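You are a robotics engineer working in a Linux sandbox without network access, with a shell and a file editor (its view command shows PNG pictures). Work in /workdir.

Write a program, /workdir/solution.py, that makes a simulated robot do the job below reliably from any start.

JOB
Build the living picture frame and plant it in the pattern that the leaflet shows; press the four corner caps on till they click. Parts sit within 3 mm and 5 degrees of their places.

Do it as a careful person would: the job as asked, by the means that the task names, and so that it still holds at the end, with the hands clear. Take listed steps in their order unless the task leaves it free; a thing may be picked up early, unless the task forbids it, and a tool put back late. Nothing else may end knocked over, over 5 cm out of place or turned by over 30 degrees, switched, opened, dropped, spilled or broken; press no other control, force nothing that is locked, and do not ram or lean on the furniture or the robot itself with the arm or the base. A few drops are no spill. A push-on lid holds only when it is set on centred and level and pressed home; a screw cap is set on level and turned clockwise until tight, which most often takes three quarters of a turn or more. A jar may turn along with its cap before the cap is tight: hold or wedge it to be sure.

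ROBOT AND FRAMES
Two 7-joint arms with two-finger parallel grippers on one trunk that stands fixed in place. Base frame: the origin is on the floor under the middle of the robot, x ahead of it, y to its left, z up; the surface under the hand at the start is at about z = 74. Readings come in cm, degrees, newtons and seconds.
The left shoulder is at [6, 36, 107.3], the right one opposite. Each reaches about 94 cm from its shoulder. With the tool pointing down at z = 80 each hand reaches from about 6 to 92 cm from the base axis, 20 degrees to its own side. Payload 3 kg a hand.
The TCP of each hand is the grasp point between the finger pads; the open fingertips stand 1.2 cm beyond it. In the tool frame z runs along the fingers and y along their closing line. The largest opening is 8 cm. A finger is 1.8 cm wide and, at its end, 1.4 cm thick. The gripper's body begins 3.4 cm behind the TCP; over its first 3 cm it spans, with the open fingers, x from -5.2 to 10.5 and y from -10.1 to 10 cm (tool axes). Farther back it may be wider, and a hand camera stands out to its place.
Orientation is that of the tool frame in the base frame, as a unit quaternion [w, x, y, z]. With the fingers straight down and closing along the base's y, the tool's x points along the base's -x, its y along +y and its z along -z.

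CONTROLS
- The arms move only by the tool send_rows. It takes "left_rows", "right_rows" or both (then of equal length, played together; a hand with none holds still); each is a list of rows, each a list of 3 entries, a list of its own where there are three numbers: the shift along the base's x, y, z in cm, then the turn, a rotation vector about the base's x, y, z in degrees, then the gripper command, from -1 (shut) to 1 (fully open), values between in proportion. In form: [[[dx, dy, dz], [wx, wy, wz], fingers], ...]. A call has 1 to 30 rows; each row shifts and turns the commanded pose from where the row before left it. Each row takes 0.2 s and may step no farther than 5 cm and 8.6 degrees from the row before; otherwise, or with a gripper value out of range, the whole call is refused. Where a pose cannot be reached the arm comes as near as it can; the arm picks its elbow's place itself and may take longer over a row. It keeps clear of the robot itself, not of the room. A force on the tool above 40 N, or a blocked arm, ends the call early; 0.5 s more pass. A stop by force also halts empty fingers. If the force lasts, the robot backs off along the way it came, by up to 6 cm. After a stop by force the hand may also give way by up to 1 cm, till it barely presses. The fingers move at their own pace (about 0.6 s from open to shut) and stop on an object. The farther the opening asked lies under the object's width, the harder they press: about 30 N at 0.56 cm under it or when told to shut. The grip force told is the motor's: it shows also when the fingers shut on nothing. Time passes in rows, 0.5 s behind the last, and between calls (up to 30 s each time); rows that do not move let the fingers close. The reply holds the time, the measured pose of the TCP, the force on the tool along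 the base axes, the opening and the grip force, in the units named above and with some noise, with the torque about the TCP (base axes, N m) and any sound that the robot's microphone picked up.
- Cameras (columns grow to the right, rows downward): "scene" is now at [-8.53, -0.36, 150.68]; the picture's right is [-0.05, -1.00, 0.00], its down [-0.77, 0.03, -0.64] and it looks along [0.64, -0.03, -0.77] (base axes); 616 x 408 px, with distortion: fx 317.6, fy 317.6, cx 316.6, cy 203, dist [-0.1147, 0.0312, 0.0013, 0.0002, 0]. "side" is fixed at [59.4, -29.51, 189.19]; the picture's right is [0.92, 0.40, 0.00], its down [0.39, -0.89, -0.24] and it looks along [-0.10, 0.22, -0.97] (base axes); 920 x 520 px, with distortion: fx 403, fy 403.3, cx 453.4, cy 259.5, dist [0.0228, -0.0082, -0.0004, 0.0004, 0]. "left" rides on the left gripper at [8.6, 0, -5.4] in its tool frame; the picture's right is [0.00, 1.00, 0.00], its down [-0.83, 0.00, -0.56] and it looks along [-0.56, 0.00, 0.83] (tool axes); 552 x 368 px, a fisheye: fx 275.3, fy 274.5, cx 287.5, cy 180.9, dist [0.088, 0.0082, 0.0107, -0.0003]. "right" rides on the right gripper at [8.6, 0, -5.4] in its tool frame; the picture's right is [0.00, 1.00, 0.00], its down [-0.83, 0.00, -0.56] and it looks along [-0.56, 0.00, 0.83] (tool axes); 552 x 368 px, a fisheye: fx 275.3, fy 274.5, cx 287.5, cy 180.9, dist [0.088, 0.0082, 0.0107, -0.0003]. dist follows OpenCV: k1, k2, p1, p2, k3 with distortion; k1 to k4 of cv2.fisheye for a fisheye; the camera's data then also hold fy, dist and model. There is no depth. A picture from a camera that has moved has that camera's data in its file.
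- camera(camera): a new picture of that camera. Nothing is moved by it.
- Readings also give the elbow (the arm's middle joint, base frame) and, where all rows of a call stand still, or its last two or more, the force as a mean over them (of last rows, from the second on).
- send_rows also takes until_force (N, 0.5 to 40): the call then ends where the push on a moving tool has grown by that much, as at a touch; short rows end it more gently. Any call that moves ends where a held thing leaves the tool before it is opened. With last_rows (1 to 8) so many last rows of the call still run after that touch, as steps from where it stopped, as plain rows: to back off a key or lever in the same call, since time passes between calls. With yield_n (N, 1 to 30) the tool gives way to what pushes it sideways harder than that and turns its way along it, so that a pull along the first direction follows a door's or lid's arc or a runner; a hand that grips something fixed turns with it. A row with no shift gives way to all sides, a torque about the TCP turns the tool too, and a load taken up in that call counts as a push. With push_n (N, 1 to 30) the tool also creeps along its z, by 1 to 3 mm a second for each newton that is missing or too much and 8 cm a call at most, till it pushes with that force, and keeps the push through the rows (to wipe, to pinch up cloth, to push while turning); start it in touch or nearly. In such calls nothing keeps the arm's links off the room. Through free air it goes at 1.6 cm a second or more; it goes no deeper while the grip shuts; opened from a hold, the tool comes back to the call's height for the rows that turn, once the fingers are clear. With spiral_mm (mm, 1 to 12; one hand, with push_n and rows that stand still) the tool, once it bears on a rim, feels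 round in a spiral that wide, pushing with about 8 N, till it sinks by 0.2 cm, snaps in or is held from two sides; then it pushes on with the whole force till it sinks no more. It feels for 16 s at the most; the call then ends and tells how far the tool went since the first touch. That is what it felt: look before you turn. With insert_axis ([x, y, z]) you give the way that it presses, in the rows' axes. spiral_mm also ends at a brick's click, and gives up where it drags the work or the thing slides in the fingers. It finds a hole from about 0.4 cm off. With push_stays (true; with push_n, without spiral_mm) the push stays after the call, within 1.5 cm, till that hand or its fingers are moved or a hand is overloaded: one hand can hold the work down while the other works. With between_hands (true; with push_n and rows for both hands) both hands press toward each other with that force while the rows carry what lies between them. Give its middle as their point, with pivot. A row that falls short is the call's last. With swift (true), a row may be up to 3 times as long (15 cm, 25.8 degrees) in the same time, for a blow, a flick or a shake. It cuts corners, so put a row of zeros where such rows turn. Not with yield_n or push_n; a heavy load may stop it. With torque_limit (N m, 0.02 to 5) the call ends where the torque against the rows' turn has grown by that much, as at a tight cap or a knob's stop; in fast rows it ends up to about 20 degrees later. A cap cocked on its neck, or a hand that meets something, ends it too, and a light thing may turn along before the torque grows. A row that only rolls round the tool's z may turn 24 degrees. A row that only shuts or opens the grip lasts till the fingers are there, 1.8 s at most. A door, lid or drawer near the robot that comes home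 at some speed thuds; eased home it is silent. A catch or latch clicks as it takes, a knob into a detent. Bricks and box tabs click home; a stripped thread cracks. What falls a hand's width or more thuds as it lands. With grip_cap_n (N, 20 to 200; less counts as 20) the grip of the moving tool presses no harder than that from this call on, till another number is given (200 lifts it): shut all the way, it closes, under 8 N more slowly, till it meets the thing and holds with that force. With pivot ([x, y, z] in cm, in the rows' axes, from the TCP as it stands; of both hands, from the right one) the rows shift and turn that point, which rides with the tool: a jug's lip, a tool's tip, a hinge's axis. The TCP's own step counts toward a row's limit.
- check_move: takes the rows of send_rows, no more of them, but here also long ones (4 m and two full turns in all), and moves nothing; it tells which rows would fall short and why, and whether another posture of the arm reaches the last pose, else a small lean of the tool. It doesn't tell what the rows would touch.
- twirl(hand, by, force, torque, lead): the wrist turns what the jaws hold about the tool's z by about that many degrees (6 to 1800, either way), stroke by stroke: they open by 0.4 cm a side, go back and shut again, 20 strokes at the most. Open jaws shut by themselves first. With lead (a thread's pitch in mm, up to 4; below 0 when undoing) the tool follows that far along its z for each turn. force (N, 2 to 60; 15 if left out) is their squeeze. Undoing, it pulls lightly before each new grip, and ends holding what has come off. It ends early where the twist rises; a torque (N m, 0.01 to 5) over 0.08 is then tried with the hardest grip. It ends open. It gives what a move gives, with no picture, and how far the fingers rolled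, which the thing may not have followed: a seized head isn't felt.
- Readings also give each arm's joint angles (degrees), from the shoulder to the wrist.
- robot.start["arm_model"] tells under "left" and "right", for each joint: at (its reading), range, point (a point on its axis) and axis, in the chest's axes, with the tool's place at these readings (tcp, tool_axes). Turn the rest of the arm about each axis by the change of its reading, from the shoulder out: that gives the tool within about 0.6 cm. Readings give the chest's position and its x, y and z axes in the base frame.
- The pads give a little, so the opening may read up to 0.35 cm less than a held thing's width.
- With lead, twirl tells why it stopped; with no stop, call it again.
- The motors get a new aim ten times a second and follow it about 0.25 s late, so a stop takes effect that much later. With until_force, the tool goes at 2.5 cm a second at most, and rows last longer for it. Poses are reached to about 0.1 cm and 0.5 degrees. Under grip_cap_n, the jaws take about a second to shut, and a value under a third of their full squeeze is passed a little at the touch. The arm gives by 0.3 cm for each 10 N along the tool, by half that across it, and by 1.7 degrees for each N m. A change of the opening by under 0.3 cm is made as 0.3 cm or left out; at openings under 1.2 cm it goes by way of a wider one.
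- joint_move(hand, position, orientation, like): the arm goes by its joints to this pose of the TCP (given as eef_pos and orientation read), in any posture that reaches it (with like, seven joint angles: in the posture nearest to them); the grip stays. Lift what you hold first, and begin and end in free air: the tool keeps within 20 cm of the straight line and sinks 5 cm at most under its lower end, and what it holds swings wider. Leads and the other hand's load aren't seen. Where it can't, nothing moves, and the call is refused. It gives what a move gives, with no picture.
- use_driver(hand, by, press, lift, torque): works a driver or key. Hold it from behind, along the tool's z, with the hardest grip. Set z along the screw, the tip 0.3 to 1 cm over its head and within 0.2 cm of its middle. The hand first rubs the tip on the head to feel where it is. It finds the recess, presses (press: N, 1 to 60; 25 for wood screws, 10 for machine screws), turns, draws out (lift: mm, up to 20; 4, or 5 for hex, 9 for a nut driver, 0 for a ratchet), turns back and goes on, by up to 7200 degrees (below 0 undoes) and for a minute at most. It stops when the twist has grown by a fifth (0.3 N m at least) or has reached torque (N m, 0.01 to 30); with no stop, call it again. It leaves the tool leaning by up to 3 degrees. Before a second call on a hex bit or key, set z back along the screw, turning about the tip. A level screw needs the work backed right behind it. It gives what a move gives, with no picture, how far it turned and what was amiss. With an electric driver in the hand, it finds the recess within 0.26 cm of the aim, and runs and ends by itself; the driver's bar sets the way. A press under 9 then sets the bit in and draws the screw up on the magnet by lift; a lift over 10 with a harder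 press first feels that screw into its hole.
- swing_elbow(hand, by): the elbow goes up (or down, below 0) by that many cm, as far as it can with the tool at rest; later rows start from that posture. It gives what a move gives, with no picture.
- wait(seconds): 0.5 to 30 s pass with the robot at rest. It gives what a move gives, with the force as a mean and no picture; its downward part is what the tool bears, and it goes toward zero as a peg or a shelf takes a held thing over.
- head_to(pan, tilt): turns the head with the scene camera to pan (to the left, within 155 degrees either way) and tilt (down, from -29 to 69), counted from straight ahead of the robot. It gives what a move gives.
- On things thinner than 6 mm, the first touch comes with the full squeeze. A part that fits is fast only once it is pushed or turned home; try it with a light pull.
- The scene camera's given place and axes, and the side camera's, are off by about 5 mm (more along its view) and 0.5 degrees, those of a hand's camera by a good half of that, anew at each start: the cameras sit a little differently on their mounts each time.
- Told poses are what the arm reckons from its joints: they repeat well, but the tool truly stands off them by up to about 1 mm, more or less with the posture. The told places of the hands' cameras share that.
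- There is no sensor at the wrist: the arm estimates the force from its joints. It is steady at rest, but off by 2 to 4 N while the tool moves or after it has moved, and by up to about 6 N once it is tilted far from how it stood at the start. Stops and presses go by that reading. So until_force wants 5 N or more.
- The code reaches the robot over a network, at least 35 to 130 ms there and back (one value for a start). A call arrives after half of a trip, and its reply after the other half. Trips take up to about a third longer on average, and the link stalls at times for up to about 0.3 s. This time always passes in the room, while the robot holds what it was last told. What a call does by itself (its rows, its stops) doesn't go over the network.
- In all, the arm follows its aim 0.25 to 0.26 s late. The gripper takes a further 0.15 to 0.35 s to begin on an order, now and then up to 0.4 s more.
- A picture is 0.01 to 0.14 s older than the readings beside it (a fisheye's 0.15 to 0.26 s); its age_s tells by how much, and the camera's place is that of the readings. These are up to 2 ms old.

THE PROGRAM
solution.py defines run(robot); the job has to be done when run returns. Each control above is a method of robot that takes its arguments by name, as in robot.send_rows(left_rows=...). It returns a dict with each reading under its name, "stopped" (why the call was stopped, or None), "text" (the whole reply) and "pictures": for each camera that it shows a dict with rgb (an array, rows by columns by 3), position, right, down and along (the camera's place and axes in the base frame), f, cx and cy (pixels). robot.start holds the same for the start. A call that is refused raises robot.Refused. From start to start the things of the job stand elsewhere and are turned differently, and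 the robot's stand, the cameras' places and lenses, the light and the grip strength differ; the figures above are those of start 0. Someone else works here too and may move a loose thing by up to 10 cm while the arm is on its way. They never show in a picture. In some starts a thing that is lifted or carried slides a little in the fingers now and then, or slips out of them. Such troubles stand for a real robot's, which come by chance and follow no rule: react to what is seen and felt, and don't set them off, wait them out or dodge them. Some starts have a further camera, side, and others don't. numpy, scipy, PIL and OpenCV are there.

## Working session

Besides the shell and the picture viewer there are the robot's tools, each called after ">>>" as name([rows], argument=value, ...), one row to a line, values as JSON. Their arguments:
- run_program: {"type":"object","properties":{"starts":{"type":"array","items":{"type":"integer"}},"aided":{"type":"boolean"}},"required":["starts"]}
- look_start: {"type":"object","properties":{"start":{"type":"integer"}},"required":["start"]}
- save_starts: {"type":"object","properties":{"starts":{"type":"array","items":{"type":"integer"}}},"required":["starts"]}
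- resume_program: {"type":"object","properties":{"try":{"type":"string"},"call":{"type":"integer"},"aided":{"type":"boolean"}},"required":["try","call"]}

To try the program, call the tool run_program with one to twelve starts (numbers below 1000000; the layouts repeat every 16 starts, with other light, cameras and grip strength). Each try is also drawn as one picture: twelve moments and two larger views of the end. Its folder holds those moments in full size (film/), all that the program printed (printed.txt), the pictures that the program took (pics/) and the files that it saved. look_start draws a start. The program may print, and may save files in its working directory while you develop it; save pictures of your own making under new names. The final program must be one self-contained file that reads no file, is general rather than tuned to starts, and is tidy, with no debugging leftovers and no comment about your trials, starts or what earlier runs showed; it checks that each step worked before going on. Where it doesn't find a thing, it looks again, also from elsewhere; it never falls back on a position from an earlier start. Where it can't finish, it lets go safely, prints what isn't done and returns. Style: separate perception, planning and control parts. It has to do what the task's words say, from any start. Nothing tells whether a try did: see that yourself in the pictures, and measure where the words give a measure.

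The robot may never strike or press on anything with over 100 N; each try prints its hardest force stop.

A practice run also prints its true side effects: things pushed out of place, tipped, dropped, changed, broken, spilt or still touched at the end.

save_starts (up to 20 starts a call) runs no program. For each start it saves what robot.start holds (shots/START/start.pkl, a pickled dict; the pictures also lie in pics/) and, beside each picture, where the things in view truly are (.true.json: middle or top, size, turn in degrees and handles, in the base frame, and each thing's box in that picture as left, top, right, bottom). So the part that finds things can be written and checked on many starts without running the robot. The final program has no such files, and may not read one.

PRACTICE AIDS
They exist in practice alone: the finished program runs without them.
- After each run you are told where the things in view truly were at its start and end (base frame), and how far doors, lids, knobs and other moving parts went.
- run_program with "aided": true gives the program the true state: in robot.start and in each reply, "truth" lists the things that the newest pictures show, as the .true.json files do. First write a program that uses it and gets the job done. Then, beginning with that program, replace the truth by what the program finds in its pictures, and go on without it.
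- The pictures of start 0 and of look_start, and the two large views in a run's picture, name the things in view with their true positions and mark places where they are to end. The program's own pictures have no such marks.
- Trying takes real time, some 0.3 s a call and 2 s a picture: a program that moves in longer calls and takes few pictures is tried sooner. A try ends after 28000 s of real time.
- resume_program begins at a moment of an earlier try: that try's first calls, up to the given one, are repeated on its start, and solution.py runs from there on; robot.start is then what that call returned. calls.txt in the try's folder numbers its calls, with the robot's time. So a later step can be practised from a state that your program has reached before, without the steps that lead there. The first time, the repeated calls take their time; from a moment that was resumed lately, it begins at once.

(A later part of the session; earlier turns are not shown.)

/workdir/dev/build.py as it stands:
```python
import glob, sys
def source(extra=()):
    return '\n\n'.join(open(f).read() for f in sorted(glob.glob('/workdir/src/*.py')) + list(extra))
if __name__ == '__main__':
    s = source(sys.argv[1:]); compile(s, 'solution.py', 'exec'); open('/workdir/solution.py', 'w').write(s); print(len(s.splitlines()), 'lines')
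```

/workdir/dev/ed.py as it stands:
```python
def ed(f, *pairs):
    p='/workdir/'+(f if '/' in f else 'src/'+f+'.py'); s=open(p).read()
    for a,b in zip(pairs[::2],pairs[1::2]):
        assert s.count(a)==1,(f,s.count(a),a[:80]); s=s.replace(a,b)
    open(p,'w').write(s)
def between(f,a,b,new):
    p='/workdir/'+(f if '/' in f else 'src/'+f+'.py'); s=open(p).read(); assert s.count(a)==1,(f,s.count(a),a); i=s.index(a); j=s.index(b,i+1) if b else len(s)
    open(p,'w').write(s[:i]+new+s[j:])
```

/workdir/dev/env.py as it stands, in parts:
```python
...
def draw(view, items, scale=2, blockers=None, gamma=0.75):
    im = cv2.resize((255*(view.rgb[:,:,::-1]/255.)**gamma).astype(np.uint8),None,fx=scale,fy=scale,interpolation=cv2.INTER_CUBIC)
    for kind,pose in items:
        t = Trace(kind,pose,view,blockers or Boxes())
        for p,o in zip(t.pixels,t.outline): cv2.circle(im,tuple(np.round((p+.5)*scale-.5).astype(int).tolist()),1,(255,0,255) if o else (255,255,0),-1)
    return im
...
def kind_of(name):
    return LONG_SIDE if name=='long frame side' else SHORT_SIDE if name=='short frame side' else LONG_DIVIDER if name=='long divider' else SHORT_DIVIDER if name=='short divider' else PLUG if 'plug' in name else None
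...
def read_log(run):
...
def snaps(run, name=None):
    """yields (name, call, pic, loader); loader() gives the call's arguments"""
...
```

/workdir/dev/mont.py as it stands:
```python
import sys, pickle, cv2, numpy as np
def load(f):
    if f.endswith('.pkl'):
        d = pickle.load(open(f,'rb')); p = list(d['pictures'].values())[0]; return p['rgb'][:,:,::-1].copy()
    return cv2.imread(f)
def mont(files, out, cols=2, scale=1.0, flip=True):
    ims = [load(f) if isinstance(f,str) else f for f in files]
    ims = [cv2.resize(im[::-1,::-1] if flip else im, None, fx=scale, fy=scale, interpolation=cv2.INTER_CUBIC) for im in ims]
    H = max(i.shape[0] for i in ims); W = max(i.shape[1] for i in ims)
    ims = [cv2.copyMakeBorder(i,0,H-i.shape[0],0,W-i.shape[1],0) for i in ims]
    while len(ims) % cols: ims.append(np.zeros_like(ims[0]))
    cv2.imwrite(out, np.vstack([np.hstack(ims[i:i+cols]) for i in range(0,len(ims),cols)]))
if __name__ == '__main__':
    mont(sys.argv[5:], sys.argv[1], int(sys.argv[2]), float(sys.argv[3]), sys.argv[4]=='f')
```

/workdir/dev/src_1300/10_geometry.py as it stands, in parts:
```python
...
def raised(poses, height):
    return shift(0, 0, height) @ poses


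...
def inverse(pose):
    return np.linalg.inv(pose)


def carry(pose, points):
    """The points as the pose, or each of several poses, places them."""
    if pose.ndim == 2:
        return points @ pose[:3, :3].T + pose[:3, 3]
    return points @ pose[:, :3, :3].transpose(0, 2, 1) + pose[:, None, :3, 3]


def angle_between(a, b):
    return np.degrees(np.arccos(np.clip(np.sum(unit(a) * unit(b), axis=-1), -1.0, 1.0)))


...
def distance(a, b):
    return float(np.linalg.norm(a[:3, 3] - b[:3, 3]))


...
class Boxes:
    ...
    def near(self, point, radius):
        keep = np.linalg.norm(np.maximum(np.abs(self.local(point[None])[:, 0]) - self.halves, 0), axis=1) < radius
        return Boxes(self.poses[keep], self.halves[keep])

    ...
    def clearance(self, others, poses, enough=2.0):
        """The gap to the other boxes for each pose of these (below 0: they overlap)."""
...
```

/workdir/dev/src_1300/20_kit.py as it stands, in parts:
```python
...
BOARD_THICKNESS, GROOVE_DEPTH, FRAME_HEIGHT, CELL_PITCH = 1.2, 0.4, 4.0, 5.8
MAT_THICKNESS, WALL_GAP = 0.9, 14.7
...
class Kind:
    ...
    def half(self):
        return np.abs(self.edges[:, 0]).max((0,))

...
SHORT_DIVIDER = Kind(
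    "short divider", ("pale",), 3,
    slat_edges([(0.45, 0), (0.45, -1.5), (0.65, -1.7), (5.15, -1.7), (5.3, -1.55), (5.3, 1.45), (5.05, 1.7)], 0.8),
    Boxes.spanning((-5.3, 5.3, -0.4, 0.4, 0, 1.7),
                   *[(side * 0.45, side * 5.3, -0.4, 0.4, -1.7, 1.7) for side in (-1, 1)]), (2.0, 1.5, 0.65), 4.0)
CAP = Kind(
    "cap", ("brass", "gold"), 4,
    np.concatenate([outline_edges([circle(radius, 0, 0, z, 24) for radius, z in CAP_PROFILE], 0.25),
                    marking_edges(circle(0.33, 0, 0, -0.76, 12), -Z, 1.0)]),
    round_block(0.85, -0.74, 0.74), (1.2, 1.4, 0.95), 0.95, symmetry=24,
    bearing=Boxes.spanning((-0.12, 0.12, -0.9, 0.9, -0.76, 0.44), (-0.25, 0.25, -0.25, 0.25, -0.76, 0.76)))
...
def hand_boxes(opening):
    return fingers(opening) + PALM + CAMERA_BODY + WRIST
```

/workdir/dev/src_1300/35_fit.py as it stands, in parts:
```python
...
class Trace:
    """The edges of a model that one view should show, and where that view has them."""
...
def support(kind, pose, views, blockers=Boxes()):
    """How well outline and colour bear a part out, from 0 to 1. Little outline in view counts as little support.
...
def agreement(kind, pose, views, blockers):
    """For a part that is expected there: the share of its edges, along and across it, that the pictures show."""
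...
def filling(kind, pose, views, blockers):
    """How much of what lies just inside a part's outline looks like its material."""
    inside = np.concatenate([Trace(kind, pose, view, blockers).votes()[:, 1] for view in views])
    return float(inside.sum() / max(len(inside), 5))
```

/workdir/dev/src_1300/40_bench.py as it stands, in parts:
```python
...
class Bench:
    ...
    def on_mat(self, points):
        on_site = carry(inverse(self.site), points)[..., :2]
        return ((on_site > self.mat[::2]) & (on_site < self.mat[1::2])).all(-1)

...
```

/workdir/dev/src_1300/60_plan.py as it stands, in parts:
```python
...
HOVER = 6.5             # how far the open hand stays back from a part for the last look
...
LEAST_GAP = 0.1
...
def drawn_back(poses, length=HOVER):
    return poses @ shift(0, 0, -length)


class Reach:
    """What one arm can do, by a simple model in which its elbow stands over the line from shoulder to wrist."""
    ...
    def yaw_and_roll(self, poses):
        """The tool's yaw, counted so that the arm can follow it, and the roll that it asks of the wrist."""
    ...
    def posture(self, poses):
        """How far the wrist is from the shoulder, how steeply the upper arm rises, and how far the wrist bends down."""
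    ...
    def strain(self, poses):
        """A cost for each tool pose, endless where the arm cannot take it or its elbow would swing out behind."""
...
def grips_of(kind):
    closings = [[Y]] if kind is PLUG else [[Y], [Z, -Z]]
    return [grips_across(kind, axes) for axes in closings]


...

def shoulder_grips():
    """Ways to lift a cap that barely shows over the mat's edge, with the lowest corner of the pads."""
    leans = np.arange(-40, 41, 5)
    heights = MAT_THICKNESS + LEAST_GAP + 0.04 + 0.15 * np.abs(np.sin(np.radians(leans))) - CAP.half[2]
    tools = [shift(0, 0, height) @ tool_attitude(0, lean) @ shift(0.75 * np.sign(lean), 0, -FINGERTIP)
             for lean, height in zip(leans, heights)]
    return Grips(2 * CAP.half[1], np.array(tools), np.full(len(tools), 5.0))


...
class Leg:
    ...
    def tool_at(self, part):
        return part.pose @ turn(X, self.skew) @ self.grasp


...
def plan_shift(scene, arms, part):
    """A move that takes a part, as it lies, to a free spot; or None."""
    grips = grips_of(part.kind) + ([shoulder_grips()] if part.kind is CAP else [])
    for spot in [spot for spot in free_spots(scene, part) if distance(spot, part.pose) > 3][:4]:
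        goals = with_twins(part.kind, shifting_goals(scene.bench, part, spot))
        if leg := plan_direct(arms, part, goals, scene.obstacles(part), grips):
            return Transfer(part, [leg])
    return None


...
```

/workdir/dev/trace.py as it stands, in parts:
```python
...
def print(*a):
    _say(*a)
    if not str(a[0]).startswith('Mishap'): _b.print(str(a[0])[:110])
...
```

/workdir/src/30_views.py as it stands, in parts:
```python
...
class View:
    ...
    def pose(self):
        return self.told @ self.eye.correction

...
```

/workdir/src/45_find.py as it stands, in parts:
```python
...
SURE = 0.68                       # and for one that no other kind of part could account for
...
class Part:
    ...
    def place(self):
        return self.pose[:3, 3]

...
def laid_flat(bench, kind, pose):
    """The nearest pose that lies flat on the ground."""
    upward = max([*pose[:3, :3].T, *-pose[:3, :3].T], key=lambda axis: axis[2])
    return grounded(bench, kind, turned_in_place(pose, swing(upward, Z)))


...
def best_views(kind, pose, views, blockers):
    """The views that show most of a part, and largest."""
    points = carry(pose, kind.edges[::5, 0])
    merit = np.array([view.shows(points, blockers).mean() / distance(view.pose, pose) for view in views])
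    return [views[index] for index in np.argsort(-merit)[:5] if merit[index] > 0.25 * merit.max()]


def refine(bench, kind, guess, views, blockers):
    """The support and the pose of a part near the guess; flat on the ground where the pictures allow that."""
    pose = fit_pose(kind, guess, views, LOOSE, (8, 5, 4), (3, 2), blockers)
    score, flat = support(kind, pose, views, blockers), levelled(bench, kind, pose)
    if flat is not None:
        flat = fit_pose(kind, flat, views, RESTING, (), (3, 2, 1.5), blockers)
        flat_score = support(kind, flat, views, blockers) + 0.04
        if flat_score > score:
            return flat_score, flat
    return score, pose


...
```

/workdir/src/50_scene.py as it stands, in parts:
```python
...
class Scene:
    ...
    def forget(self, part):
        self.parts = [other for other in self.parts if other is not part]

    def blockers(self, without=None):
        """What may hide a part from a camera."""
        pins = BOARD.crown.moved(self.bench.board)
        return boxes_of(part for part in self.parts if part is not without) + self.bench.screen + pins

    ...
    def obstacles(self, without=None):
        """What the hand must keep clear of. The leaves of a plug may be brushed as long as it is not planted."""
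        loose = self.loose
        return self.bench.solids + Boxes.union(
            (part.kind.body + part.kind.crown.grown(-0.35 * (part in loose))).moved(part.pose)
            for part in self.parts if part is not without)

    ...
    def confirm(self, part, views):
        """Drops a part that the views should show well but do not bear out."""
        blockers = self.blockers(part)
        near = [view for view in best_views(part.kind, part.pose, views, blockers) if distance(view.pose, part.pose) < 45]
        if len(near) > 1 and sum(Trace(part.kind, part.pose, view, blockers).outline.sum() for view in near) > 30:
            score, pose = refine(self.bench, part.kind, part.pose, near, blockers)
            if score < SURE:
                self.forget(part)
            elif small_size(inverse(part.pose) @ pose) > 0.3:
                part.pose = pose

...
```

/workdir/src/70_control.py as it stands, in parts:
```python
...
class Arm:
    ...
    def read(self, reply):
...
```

```bash
cd /workdir/dev; cat > q5.py <<'E'
from env import *
class A: pass
def arms_of(run):
    L=read_log(run); st=L[0][2]; out=[]
    for n in ('left','right'):
        a=A(); a.name=n; a.reach=Reach(np.add(st['arm_model'][n]['point'][1],st['chest position'])); out.append(a)
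    return out
if __name__=='__main__':
  for run,calls in (('029_start41',(409,434)),('028_start57',(259,)),('029_start73',(285,))):
    arms=arms_of(run); print(run,arms[1].reach.shoulder)
    for n,c,p,ld in snaps(run,'plan'):
        if c not in calls: continue
        (sc,)=ld(); part=[p for p in sc.loose if p.kind is CAP and p.place[0]>88 and p.place[1]<-44][0]
        print(part.place, carry(inverse(sc.bench.site),part.place), sc.bench.mat, sc.bench.level)
        ob=sc.obstacles(part); r=arms[1].reach
        for g in grips_of(CAP)+[shoulder_grips()]:
            tools=((part.pose@CAP.twins)[:,None]@g.tools).reshape(-1,4,4); tools=tools[tools[:,2,2]<-.5]
            if not len(tools): continue
            st=np.max([r.posture(t)[0] for t in (tools,drawn_back(tools),raised(tools,HOVER))],0)
            sn=np.max([r.strain(t) for t in (tools,drawn_back(tools),raised(tools,HOVER))],0)
            gap=np.max([hand_boxes(g.width+m).clearance(ob.near(part.place,45),tools,1.0) for m in (2.2,1.3,.7)],0)
            o=np.argsort(np.where(gap>0.0,st,999))[:6]
            print(' grips',len(tools))
            for i in o: print('   stretch %.1f strain %.1f gap %.2f tilt %.0f yaw %.0f'%(st[i],sn[i],gap[i],angle_between(tools[i,:3,2],-Z),r.yaw_and_roll(tools[i])[0]), carry(inverse(part.pose),tools[i,:3,3]))
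E
python3 q5.py; python3 - <<'E'
import sys; sys.path.insert(0,'/workdir/dev')
from env import *
L=read_log('029_start41'); print(L[0][2]['arm_model']['right'])
E
```

```text
029_start41 [  6.01 -36.01 107.29]
[ 90.65 -45.9   74.52] [ 18.9  -46.34  -1.53] [-21.12  34.38 -44.88  44.88] 76.02154049276871
 grips 3072
   stretch 74.0 strain inf gap 0.09 tilt 25 yaw -78 [ 0.14 -0.08  1.19]
   stretch 74.0 strain inf gap 0.09 tilt 25 yaw 102 [ 0.14 -0.08  1.19]
   stretch 74.5 strain inf gap 0.04 tilt 16 yaw 102 [ 0.09 -0.05  1.06]
   stretch 74.5 strain inf gap 0.04 tilt 16 yaw -78 [ 0.09 -0.05  1.06]
   stretch 74.6 strain inf gap 0.11 tilt 16 yaw -78 [ 0.33 -0.19  1.1 ]
   stretch 74.6 strain inf gap 0.11 tilt 16 yaw 102 [ 0.33 -0.19  1.1 ]
 grips 408
   stretch 71.1 strain inf gap 0.09 tilt 46 yaw 116 [-0.19  0.05  1.78]
   stretch 71.3 strain inf gap 0.09 tilt 41 yaw 116 [-0.07  0.02  1.78]
   stretch 71.7 strain inf gap 0.09 tilt 36 yaw 117 [ 0.05 -0.01  1.77]
   stretch 72.1 strain inf gap 0.08 tilt 31 yaw 117 [ 0.17 -0.04  1.75]
   stretch 72.6 strain inf gap 0.08 tilt 26 yaw 117 [ 0.28 -0.08  1.72]
   stretch 72.6 strain inf gap 0.08 tilt 26 yaw -63 [ 0.28 -0.08  1.72]
[ 90.58 -45.84  74.67] [ 18.83 -46.28  -1.37] [-21.12  34.38 -44.88  44.88] 76.01456832174618
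 grips 3072
   stretch 75.9 strain inf gap 0.03 tilt 10 yaw -70 [ 0.1  -0.36  1.1 ]
   stretch 75.9 strain inf gap 0.03 tilt 10 yaw 110 [ 0.1  -0.36  1.1 ]
   stretch 75.9 strain inf gap 0.00 tilt 10 yaw 110 [ 0.11 -0.41  0.86]
   stretch 75.9 strain inf gap 0.00 tilt 10 yaw -70 [ 0.11 -0.41  0.86]
   stretch 76.1 strain inf gap 0.26 tilt 30 yaw 95 [ 0.   -0.05  1.04]
   stretch 76.1 strain inf gap 0.12 tilt 30 yaw 95 [0.  0.2 0.9]
 grips 408
   stretch 68.1 strain 5.4 gap 0.08 tilt 40 yaw 170 [-0.19  0.05  1.78]
   stretch 68.2 strain 7.5 gap 0.08 tilt 40 yaw 185 [-0.2   0.    1.78]
   stretch 68.4 strain 4.8 gap 0.08 tilt 40 yaw 155 [-0.17  0.1   1.78]
   stretch 68.7 strain 5.0 gap 0.09 tilt 35 yaw 170 [-0.07  0.02  1.78]
   stretch 68.7 strain inf gap 0.05 tilt 40 yaw 200 [-0.19 -0.05  1.78]
   stretch 68.8 strain 7.1 gap 0.09 tilt 35 yaw 185 [-0.07  0.    1.78]
028_start57 [  6.   -36.02 107.29]
[ 90.61 -45.78  74.78] [ 18.51 -46.36  -1.31] [-21.12  34.62 -44.88  44.88] 76.09751232700701
 grips 3072
   stretch 75.3 strain inf gap 0.32 tilt 40 yaw 100 [-0.15  0.15  1.12]
   stretch 75.4 strain inf gap 0.23 tilt 40 yaw 100 [-0.06  0.06  0.97]
   stretch 75.4 strain inf gap 0.03 tilt 40 yaw 100 [-0.21  0.21  0.79]
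   stretch 75.4 strain inf gap 0.16 tilt 30 yaw 100 [-0.14  0.14  0.9 ]
   stretch 75.4 strain inf gap 0.32 tilt 30 yaw 100 [ 0.03 -0.03  1.04]
   stretch 75.5 strain inf gap 0.01 tilt 30 yaw 100 [-0.07  0.07  0.73]
 grips 408
   stretch 68.1 strain 5.8 gap 0.14 tilt 40 yaw 175 [-0.17 -0.1   1.78]
   stretch 68.2 strain 4.8 gap 0.14 tilt 40 yaw 160 [-0.19 -0.05  1.78]
   stretch 68.3 strain inf gap 0.14 tilt 40 yaw 190 [-0.14 -0.14  1.78]
   stretch 68.6 strain 5.4 gap 0.15 tilt 35 yaw 175 [-0.06 -0.04  1.78]
   stretch 68.8 strain 4.5 gap 0.15 tilt 35 yaw 160 [-0.07 -0.02  1.78]
   stretch 68.9 strain 4.9 gap 0.14 tilt 40 yaw 145 [-0.2   0.    1.78]
029_start73 [  6.   -36.01 107.29]
[ 90.57 -45.86  74.76] [ 18.59 -46.38  -1.32] [-21.12  34.62 -44.88  44.88] 76.10255163140032
 grips 3072
   stretch 73.8 strain inf gap 0.06 tilt 40 yaw 107 [-0.05  0.2   1.12]
   stretch 73.9 strain inf gap 0.04 tilt 40 yaw 107 [-0.02  0.08  0.97]
   stretch 74.3 strain inf gap 0.14 tilt 30 yaw 107 [ 0.01 -0.05  1.04]
   stretch 74.3 strain inf gap 0.12 tilt 30 yaw 107 [ 0.04 -0.14  0.87]
   stretch 75.0 strain inf gap 0.23 tilt 20 yaw -73 [ 0.04 -0.16  1.19]
   stretch 75.0 strain inf gap 0.23 tilt 20 yaw 107 [ 0.04 -0.16  1.19]
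 grips 408
   stretch 68.1 strain 5.1 gap 0.13 tilt 40 yaw 167 [-0.19  0.05  1.78]
   stretch 68.1 strain 6.9 gap 0.13 tilt 40 yaw 182 [-0.2  -0.    1.78]
   stretch 68.5 strain 4.8 gap 0.14 tilt 40 yaw 152 [-0.17  0.1   1.78]
   stretch 68.6 strain inf gap 0.13 tilt 40 yaw 197 [-0.19 -0.05  1.78]
   stretch 68.7 strain 4.7 gap 0.14 tilt 35 yaw 167 [-0.07  0.02  1.78]
   stretch 68.7 strain 6.5 gap 0.14 tilt 35 yaw 182 [-0.07  0.    1.78]
{'at': [4.25, -7.91, 4.59, 131.34, 0.76, 56.59, 8.36], 'range': [[-164.0, 164.0], [-99.0, 99.0], [-164.0, 164.0], [6.0, 174.0], [-164.0, 164.0], [-33.0, 179.0], [-209.0, 119.0]], 'point': [[6.0, -36.0, 0.0], [6.0, -36.0, 0.0], [1.66, -36.32, 31.3], [9.74, -35.06, 32.43], [45.92, -29.62, 18.14], [45.92, -29.62, 18.14], [54.61, -28.34, 7.44]], 'axis': [[0.0, 0.0, 1.0], [-0.0741, 0.9973, 0.0], [-0.1373, -0.0102, 0.9905], [-0.1529, 0.9882, -0.011], [0.8254, 0.1215, -0.5513], [-0.1456, 0.9893, 0.0001], [-0.0007, 0.0, -1.0]], 'slides': [False, False, False, False, False, False, False], 'tcp': [54.61, -28.34, -2.56], 'tool_axes': [[-1.0, -0.0002, 0.0007], [-0.0002, 1.0, 0.0], [-0.0007, 0.0, -1.0]]}
```

```bash
cd /workdir/dev; cat > /tmp/e.py <<'E'
from ed import *
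ed('60_plan','''def shoulder_grips():
    """Ways to lift a cap that barely shows over the mat's edge, with the lowest corner of the pads."""
    leans = np.arange(-40, 41, 5)
    heights = MAT_THICKNESS + LEAST_GAP + 0.04 + 0.15 * np.abs(np.sin(np.radians(leans))) - CAP.half[2]
''','''def shoulder_grips(bench, cap):
    """Ways to lift a cap that barely shows over the mat's edge, with the lowest corner of the pads."""
    leans = np.arange(-40, 41, 5)
    over_mat = carry(inverse(bench.site), cap.place)[2] + BOARD_THICKNESS
    heights = LEAST_GAP + 0.04 + 0.15 * np.abs(np.sin(np.radians(leans))) - over_mat
''','''    grips = grips_of(part.kind) + ([shoulder_grips()] if part.kind is CAP else [])
''','''    sunken = part.kind is CAP and not scene.bench.on_mat(part.place)
    grips = grips_of(part.kind) + ([shoulder_grips(scene.bench, part)] if sunken else [])
''')
ed('45_find','''        flat_score = support(kind, flat, views, blockers) + 0.04
''','''        nearly_flat_cap = kind is CAP and angle_between(pose[:3, 2], flat[:3, 2]) < 15
        flat_score = support(kind, flat, views, blockers) + 0.04
        if nearly_flat_cap:
            return max(score, flat_score), flat
''')
E
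python3 -c "exec(open('/tmp/e.py').read())"; cat > q6.py <<'E'
from q5 import *
for run,calls in (('029_start41',range(400,700)),('028_start57',(259,)),('029_start73',(285,))):
    arms=arms_of(run)
    for n,c,p,ld in snaps(run,'plan'):
        if c not in calls: continue
        (sc,)=ld(); part=[p for p in sc.loose if p.kind is CAP and p.place[0]>88 and p.place[1]<-44]
        if not part: continue
        part=part[0]; t=part.tilt
        if t>2: part.pose=laid_flat(sc.bench,CAP,part.pose)
        r=plan_shift(sc,arms,part); print(run,c,'%.1f'%t,part.place,r and (round(r.legs[0].cost,1),angle_between(r.legs[0].tool_at(part)[:3,2],-Z).round(),r.legs[0].tool_at(part)[:3,3]))
for n,c,p,ld in snaps('029_start41','search'):
    if c==311:
        sc,views,low,high=ld(); ims=[]
        for part in sc.loose:
            if part.kind is SHORT_DIVIDER:
                bl=sc.blockers(part); near=[v for v in best_views(part.kind,part.pose,views,bl) if distance(v.pose,part.pose)<45]
                print(part.place,len(near),refine(sc.bench,part.kind,part.pose,near,bl)[0],support(part.kind,part.pose,near,bl),agreement(part.kind,part.pose,near,bl),filling(part.kind,part.pose,near,bl))
        ims=[draw(v,[(p.kind,p.pose) for p in sc.loose if p.kind is SHORT_DIVIDER],1) for v in views]
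        cv2.imwrite('/tmp/a.png',np.vstack([np.hstack(ims[:2]),np.hstack(ims[2:4])]))
E
python3 q6.py
```

```text
029_start41 409 6.5 [ 90.65 -45.9   74.68] (np.float64(10.2), np.float64(25.0), array([ 90.83, -45.91,  76.45]))
029_start41 434 0.0 [ 90.58 -45.84  74.67] (np.float64(10.1), np.float64(25.0), array([ 90.75, -45.87,  76.45]))
029_start41 458 0.0 [ 90.57 -45.83  74.67] (np.float64(10.1), np.float64(25.0), array([ 90.74, -45.85,  76.45]))
029_start41 483 0.0 [ 90.6  -45.81  74.66] (np.float64(10.1), np.float64(25.0), array([ 90.77, -45.83,  76.45]))
029_start41 507 0.0 [ 90.58 -45.83  74.65] (np.float64(10.2), np.float64(25.0), array([ 90.75, -45.87,  76.45]))
029_start41 531 0.0 [ 90.59 -45.84  74.65] (np.float64(10.1), np.float64(25.0), array([ 90.76, -45.87,  76.45]))
029_start41 552 0.0 [ 90.6  -45.82  74.65] (np.float64(10.1), np.float64(25.0), array([ 90.77, -45.85,  76.45]))
029_start41 573 0.0 [ 90.59 -45.82  74.65] (np.float64(10.1), np.float64(25.0), array([ 90.76, -45.85,  76.45]))
029_start41 599 0.0 [ 90.6  -45.84  74.65] (np.float64(10.1), np.float64(25.0), array([ 90.77, -45.87,  76.45]))
029_start41 624 0.0 [ 90.58 -45.82  74.65] (np.float64(10.1), np.float64(25.0), array([ 90.75, -45.85,  76.45]))
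029_start41 651 0.0 [ 90.58 -45.82  74.66] (np.float64(10.1), np.float64(25.0), array([ 90.75, -45.84,  76.45]))
029_start41 676 0.0 [ 90.58 -45.83  74.65] (np.float64(10.1), np.float64(25.0), array([ 90.75, -45.86,  76.45]))
028_start57 259 0.0 [ 90.61 -45.78  74.78] (np.float64(10.1), np.float64(25.0), array([ 90.78, -45.8 ,  76.49]))
029_start73 285 0.0 [ 90.57 -45.86  74.76] (np.float64(10.1), np.float64(25.0), array([ 90.74, -45.9 ,  76.49]))
[ 59.45 -30.95  76.58] 4 0.4995227155713257 0.40638216864962456 0.812343347429721 0.3402730433047302
[ 59.45 -35.45  76.6 ] 4 0.5217094946771448 0.45005565236844924 0.8164355023008991 0.37268689718204795
[ 59.41 -39.96  76.59] 4 0.46871139902380116 0.40574744921268613 0.8557400118020224 0.17549315400947466
```

View /tmp/a.png

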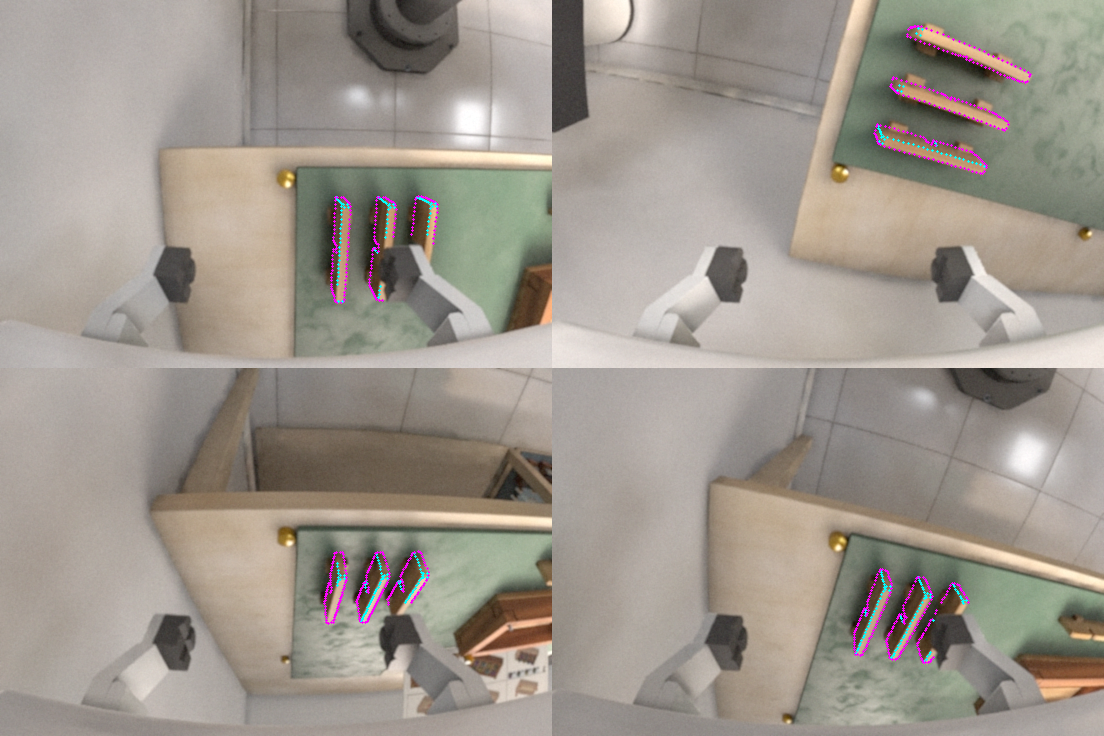

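```bash
cd /workdir/dev; cat > q7.py <<'E'
from env import *
import sys
rows=[]
for run in sorted(os.path.basename(r) for a in sys.argv[1:] for r in glob.glob(f'/workdir/runs/{a}*')):
    L=read_log(run); pics=[r for n,kw,r in L if n=='camera']
    for n,c,p,ld in snaps(run,'search'):
        sc,views,low,high=ld()
        T=[t for v in views for t in pics[v.pic-1].get('truth') or []]
        for part in sc.loose:
            if not((part.place[:2] > low + 3).all() and (part.place[:2] < high - 3).all()): continue
            bl=sc.blockers(part); near=[v for v in best_views(part.kind,part.pose,views,bl) if distance(v.pose,part.pose)<45]
            if not(len(near) > 1 and sum(Trace(part.kind, part.pose, view, bl).outline.sum() for view in near) > 30): continue
            s,pose=refine(sc.bench,part.kind,part.pose,near,bl)
            ts=[t for t in T if kind_of(t['name']) is part.kind]
            d=min([np.linalg.norm((np.array(t['centre'])-pose[:3,3])[:2]) for t in ts],default=-1)
            if s<SURE or d>0.5 and part.kind is not CAP: print(run,c,part.kind.name,part.place,len(near),'sup %.2f agr %.2f fill %.2f err %.1f'%(s,agreement(part.kind,pose,near,bl),filling(part.kind,pose,near,bl),d),flush=True)
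E
(python3 q7.py 022 023 027 > /tmp/o1.txt &  python3 q7.py 028 029 031 > /tmp/o2.txt; wait); cat /tmp/o1.txt /tmp/o2.txt | sort -k12 | cut -c1-130 | awk '{print}' | head -70
```

```text
029_start41 311 short divider [ 59.45 -35.45  76.6 ] 4 sup 0.52 agr 0.86 fill 0.37 err 0.0
022_start41 688 short divider [75.86 -5.06 76.32] 3 sup 0.35 agr 0.60 fill 0.45 err 14.0
029_start41 111 short divider [ 59.43 -39.95  76.6 ] 4 sup 0.62 agr 0.87 fill 0.54 err 0.1
029_start41 111 short side [ 76.46 -29.95  76.9 ] 5 sup 0.64 agr 0.92 fill 0.50 err 0.1
022_start44 1149 plug [84.05 20.06 76.3 ] 4 sup 0.62 agr 0.82 fill 0.53 err 0.3
027_start103 78 long divider [51.45 -9.47 76.88] 4 sup 0.65 agr 0.86 fill 0.50 err 0.0
022_start44 699 plug [84.   20.09 76.4 ] 3 sup 0.65 agr 0.87 fill 0.52 err 0.1
022_start41 630 short divider [71.97  1.86 75.3 ] 4 sup 0.48 agr 0.74 fill 0.80 err 17.4
029_start41 311 short divider [ 59.45 -30.95  76.58] 4 sup 0.50 agr 0.84 fill 0.37 err 0.1
029_start41 311 short divider [ 59.41 -39.96  76.59] 4 sup 0.47 agr 0.87 fill 0.19 err 0.0
022_start41 603 short divider [ 65.89 -14.33  76.56] 4 sup 0.60 agr 0.88 fill 0.51 err 0.1
022_start41 688 short divider [ 69.81 -24.36  76.55] 4 sup 0.68 agr 0.90 fill 0.57 err 0.1
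029_start50 587 plug [48.12 48.55 76.43] 3 sup 0.13 agr 0.18 fill 0.00 err 6.2
022_start44 436 plug [77.56 13.74 76.46] 3 sup 0.07 agr 0.12 fill 0.01 err 9.1
022_start44 436 plug [66.06 26.31 76.47] 4 sup 0.12 agr 0.22 fill 0.16 err 3.7
022_start44 436 plug [74.34 25.83 76.47] 3 sup 0.20 agr 0.51 fill 0.17 err 4.2
022_start44 1302 plug [77.16 29.73 76.46] 2 sup 0.40 agr 0.68 fill 0.40 err 0.2
022_start44 1193 plug [77.39 29.51 76.29] 5 sup 0.47 agr 0.66 fill 0.47 err 1.3
022_start44 1044 plug [84.15 19.97 76.31] 4 sup 0.59 agr 0.87 fill 0.48 err 0.2
022_start44 467 plug [84.09 20.1  76.39] 5 sup 0.68 agr 0.87 fill 0.53 err 0.1
022_start44 436 plug [82.88 27.74 76.47] 3 sup 0.68 agr 0.88 fill 0.53 err 0.3
022_start44 956 plug [76.91 30.13 76.24] 5 sup 0.54 agr 0.82 fill 0.54 err 0.2
022_start44 699 plug [83.31 28.45 76.39] 4 sup 0.66 agr 0.82 fill 0.63 err 0.2
022_start41 630 plug [69.56  9.38 78.55] 4 sup 0.63 agr 0.81 fill 0.64 err 1.2
022_start44 1044 plug [76.4  29.8  76.31] 4 sup 0.66 agr 0.88 fill 0.66 err 0.1
```

```bash
cd /workdir/dev; cat > /tmp/e.py <<'E'
from ed import *
ed('50_scene','''            if score < SURE:
                self.forget(part)''','''            if score < SURE and agreement(part.kind, pose, near, blockers) < 0.8:
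                self.forget(part)''')
E
python3 -c "exec(open('/tmp/e.py').read())"; cd ..; python3 dev/build.py dev/trace.py; python3 dev/lint.py; cat dev/replay.py | head -40; timeout 500 python3 dev/replay.py 028_start63 | tail -3; tail -5 /tmp/replay/trace.txt
```

```text
2547 lines
unknown attrs set()
unused set()
unused local seat_cap {'slot'}
# usage: replay.py RUN  -- runs the present solution.py against a logged run (smoke test); output in /tmp/replay
import sys, os, runpy, numpy as np, cv2
sys.path.insert(0,'/workdir/dev')
from env import read_log
L=read_log('/workdir/runs/'+sys.argv[1])
def full(r):
    for p in (r.get('pictures') or {}).values():
        if p.get('file') and os.path.exists(p['file']): p['rgb']=cv2.imread(p['file'])[:,:,::-1]
    return r
class R:
    class Refused(Exception): pass
    start=full(L[0][2]); n=0
    def __getattr__(s,name):
        def call(**kw):
            R.n+=1
            if R.n>=len(L) or L[R.n][0]!=name: raise SystemExit(f'diverged at {R.n} of {len(L)}: {name}')
            return full(dict(L[R.n][2]))
        return call
os.makedirs('/tmp/replay',exist_ok=True); os.chdir('/tmp/replay')
runpy.run_path('/workdir/solution.py')['run'](R())
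[413 p66 641s]   board [ 0.03  0.02 -0.  ] 0.88 [ 0.16 -0.04 -0.19]
[413 p66 641s]   examine True 1 [ 0.02 -0.05  0.  ] [0.05 0.07]
[413 p66 641s] PLAN 0.2s purple plug [83.1, 27.5, 76.4] t0 -> purple plug at x 2.9, y 8.7 of the board l c2.6 o6.7 k0 g[0.0, 0.3, 1.8] yaw -85>-0 tilt 10>10
[417 p67 650s]   track True [-0.01  0.01  0.01 -0.03 -0.01 -1.16] sup 0.88
[422 p67 658s] END cpu 56 MB 298diverged at 423 of 614: wait
```

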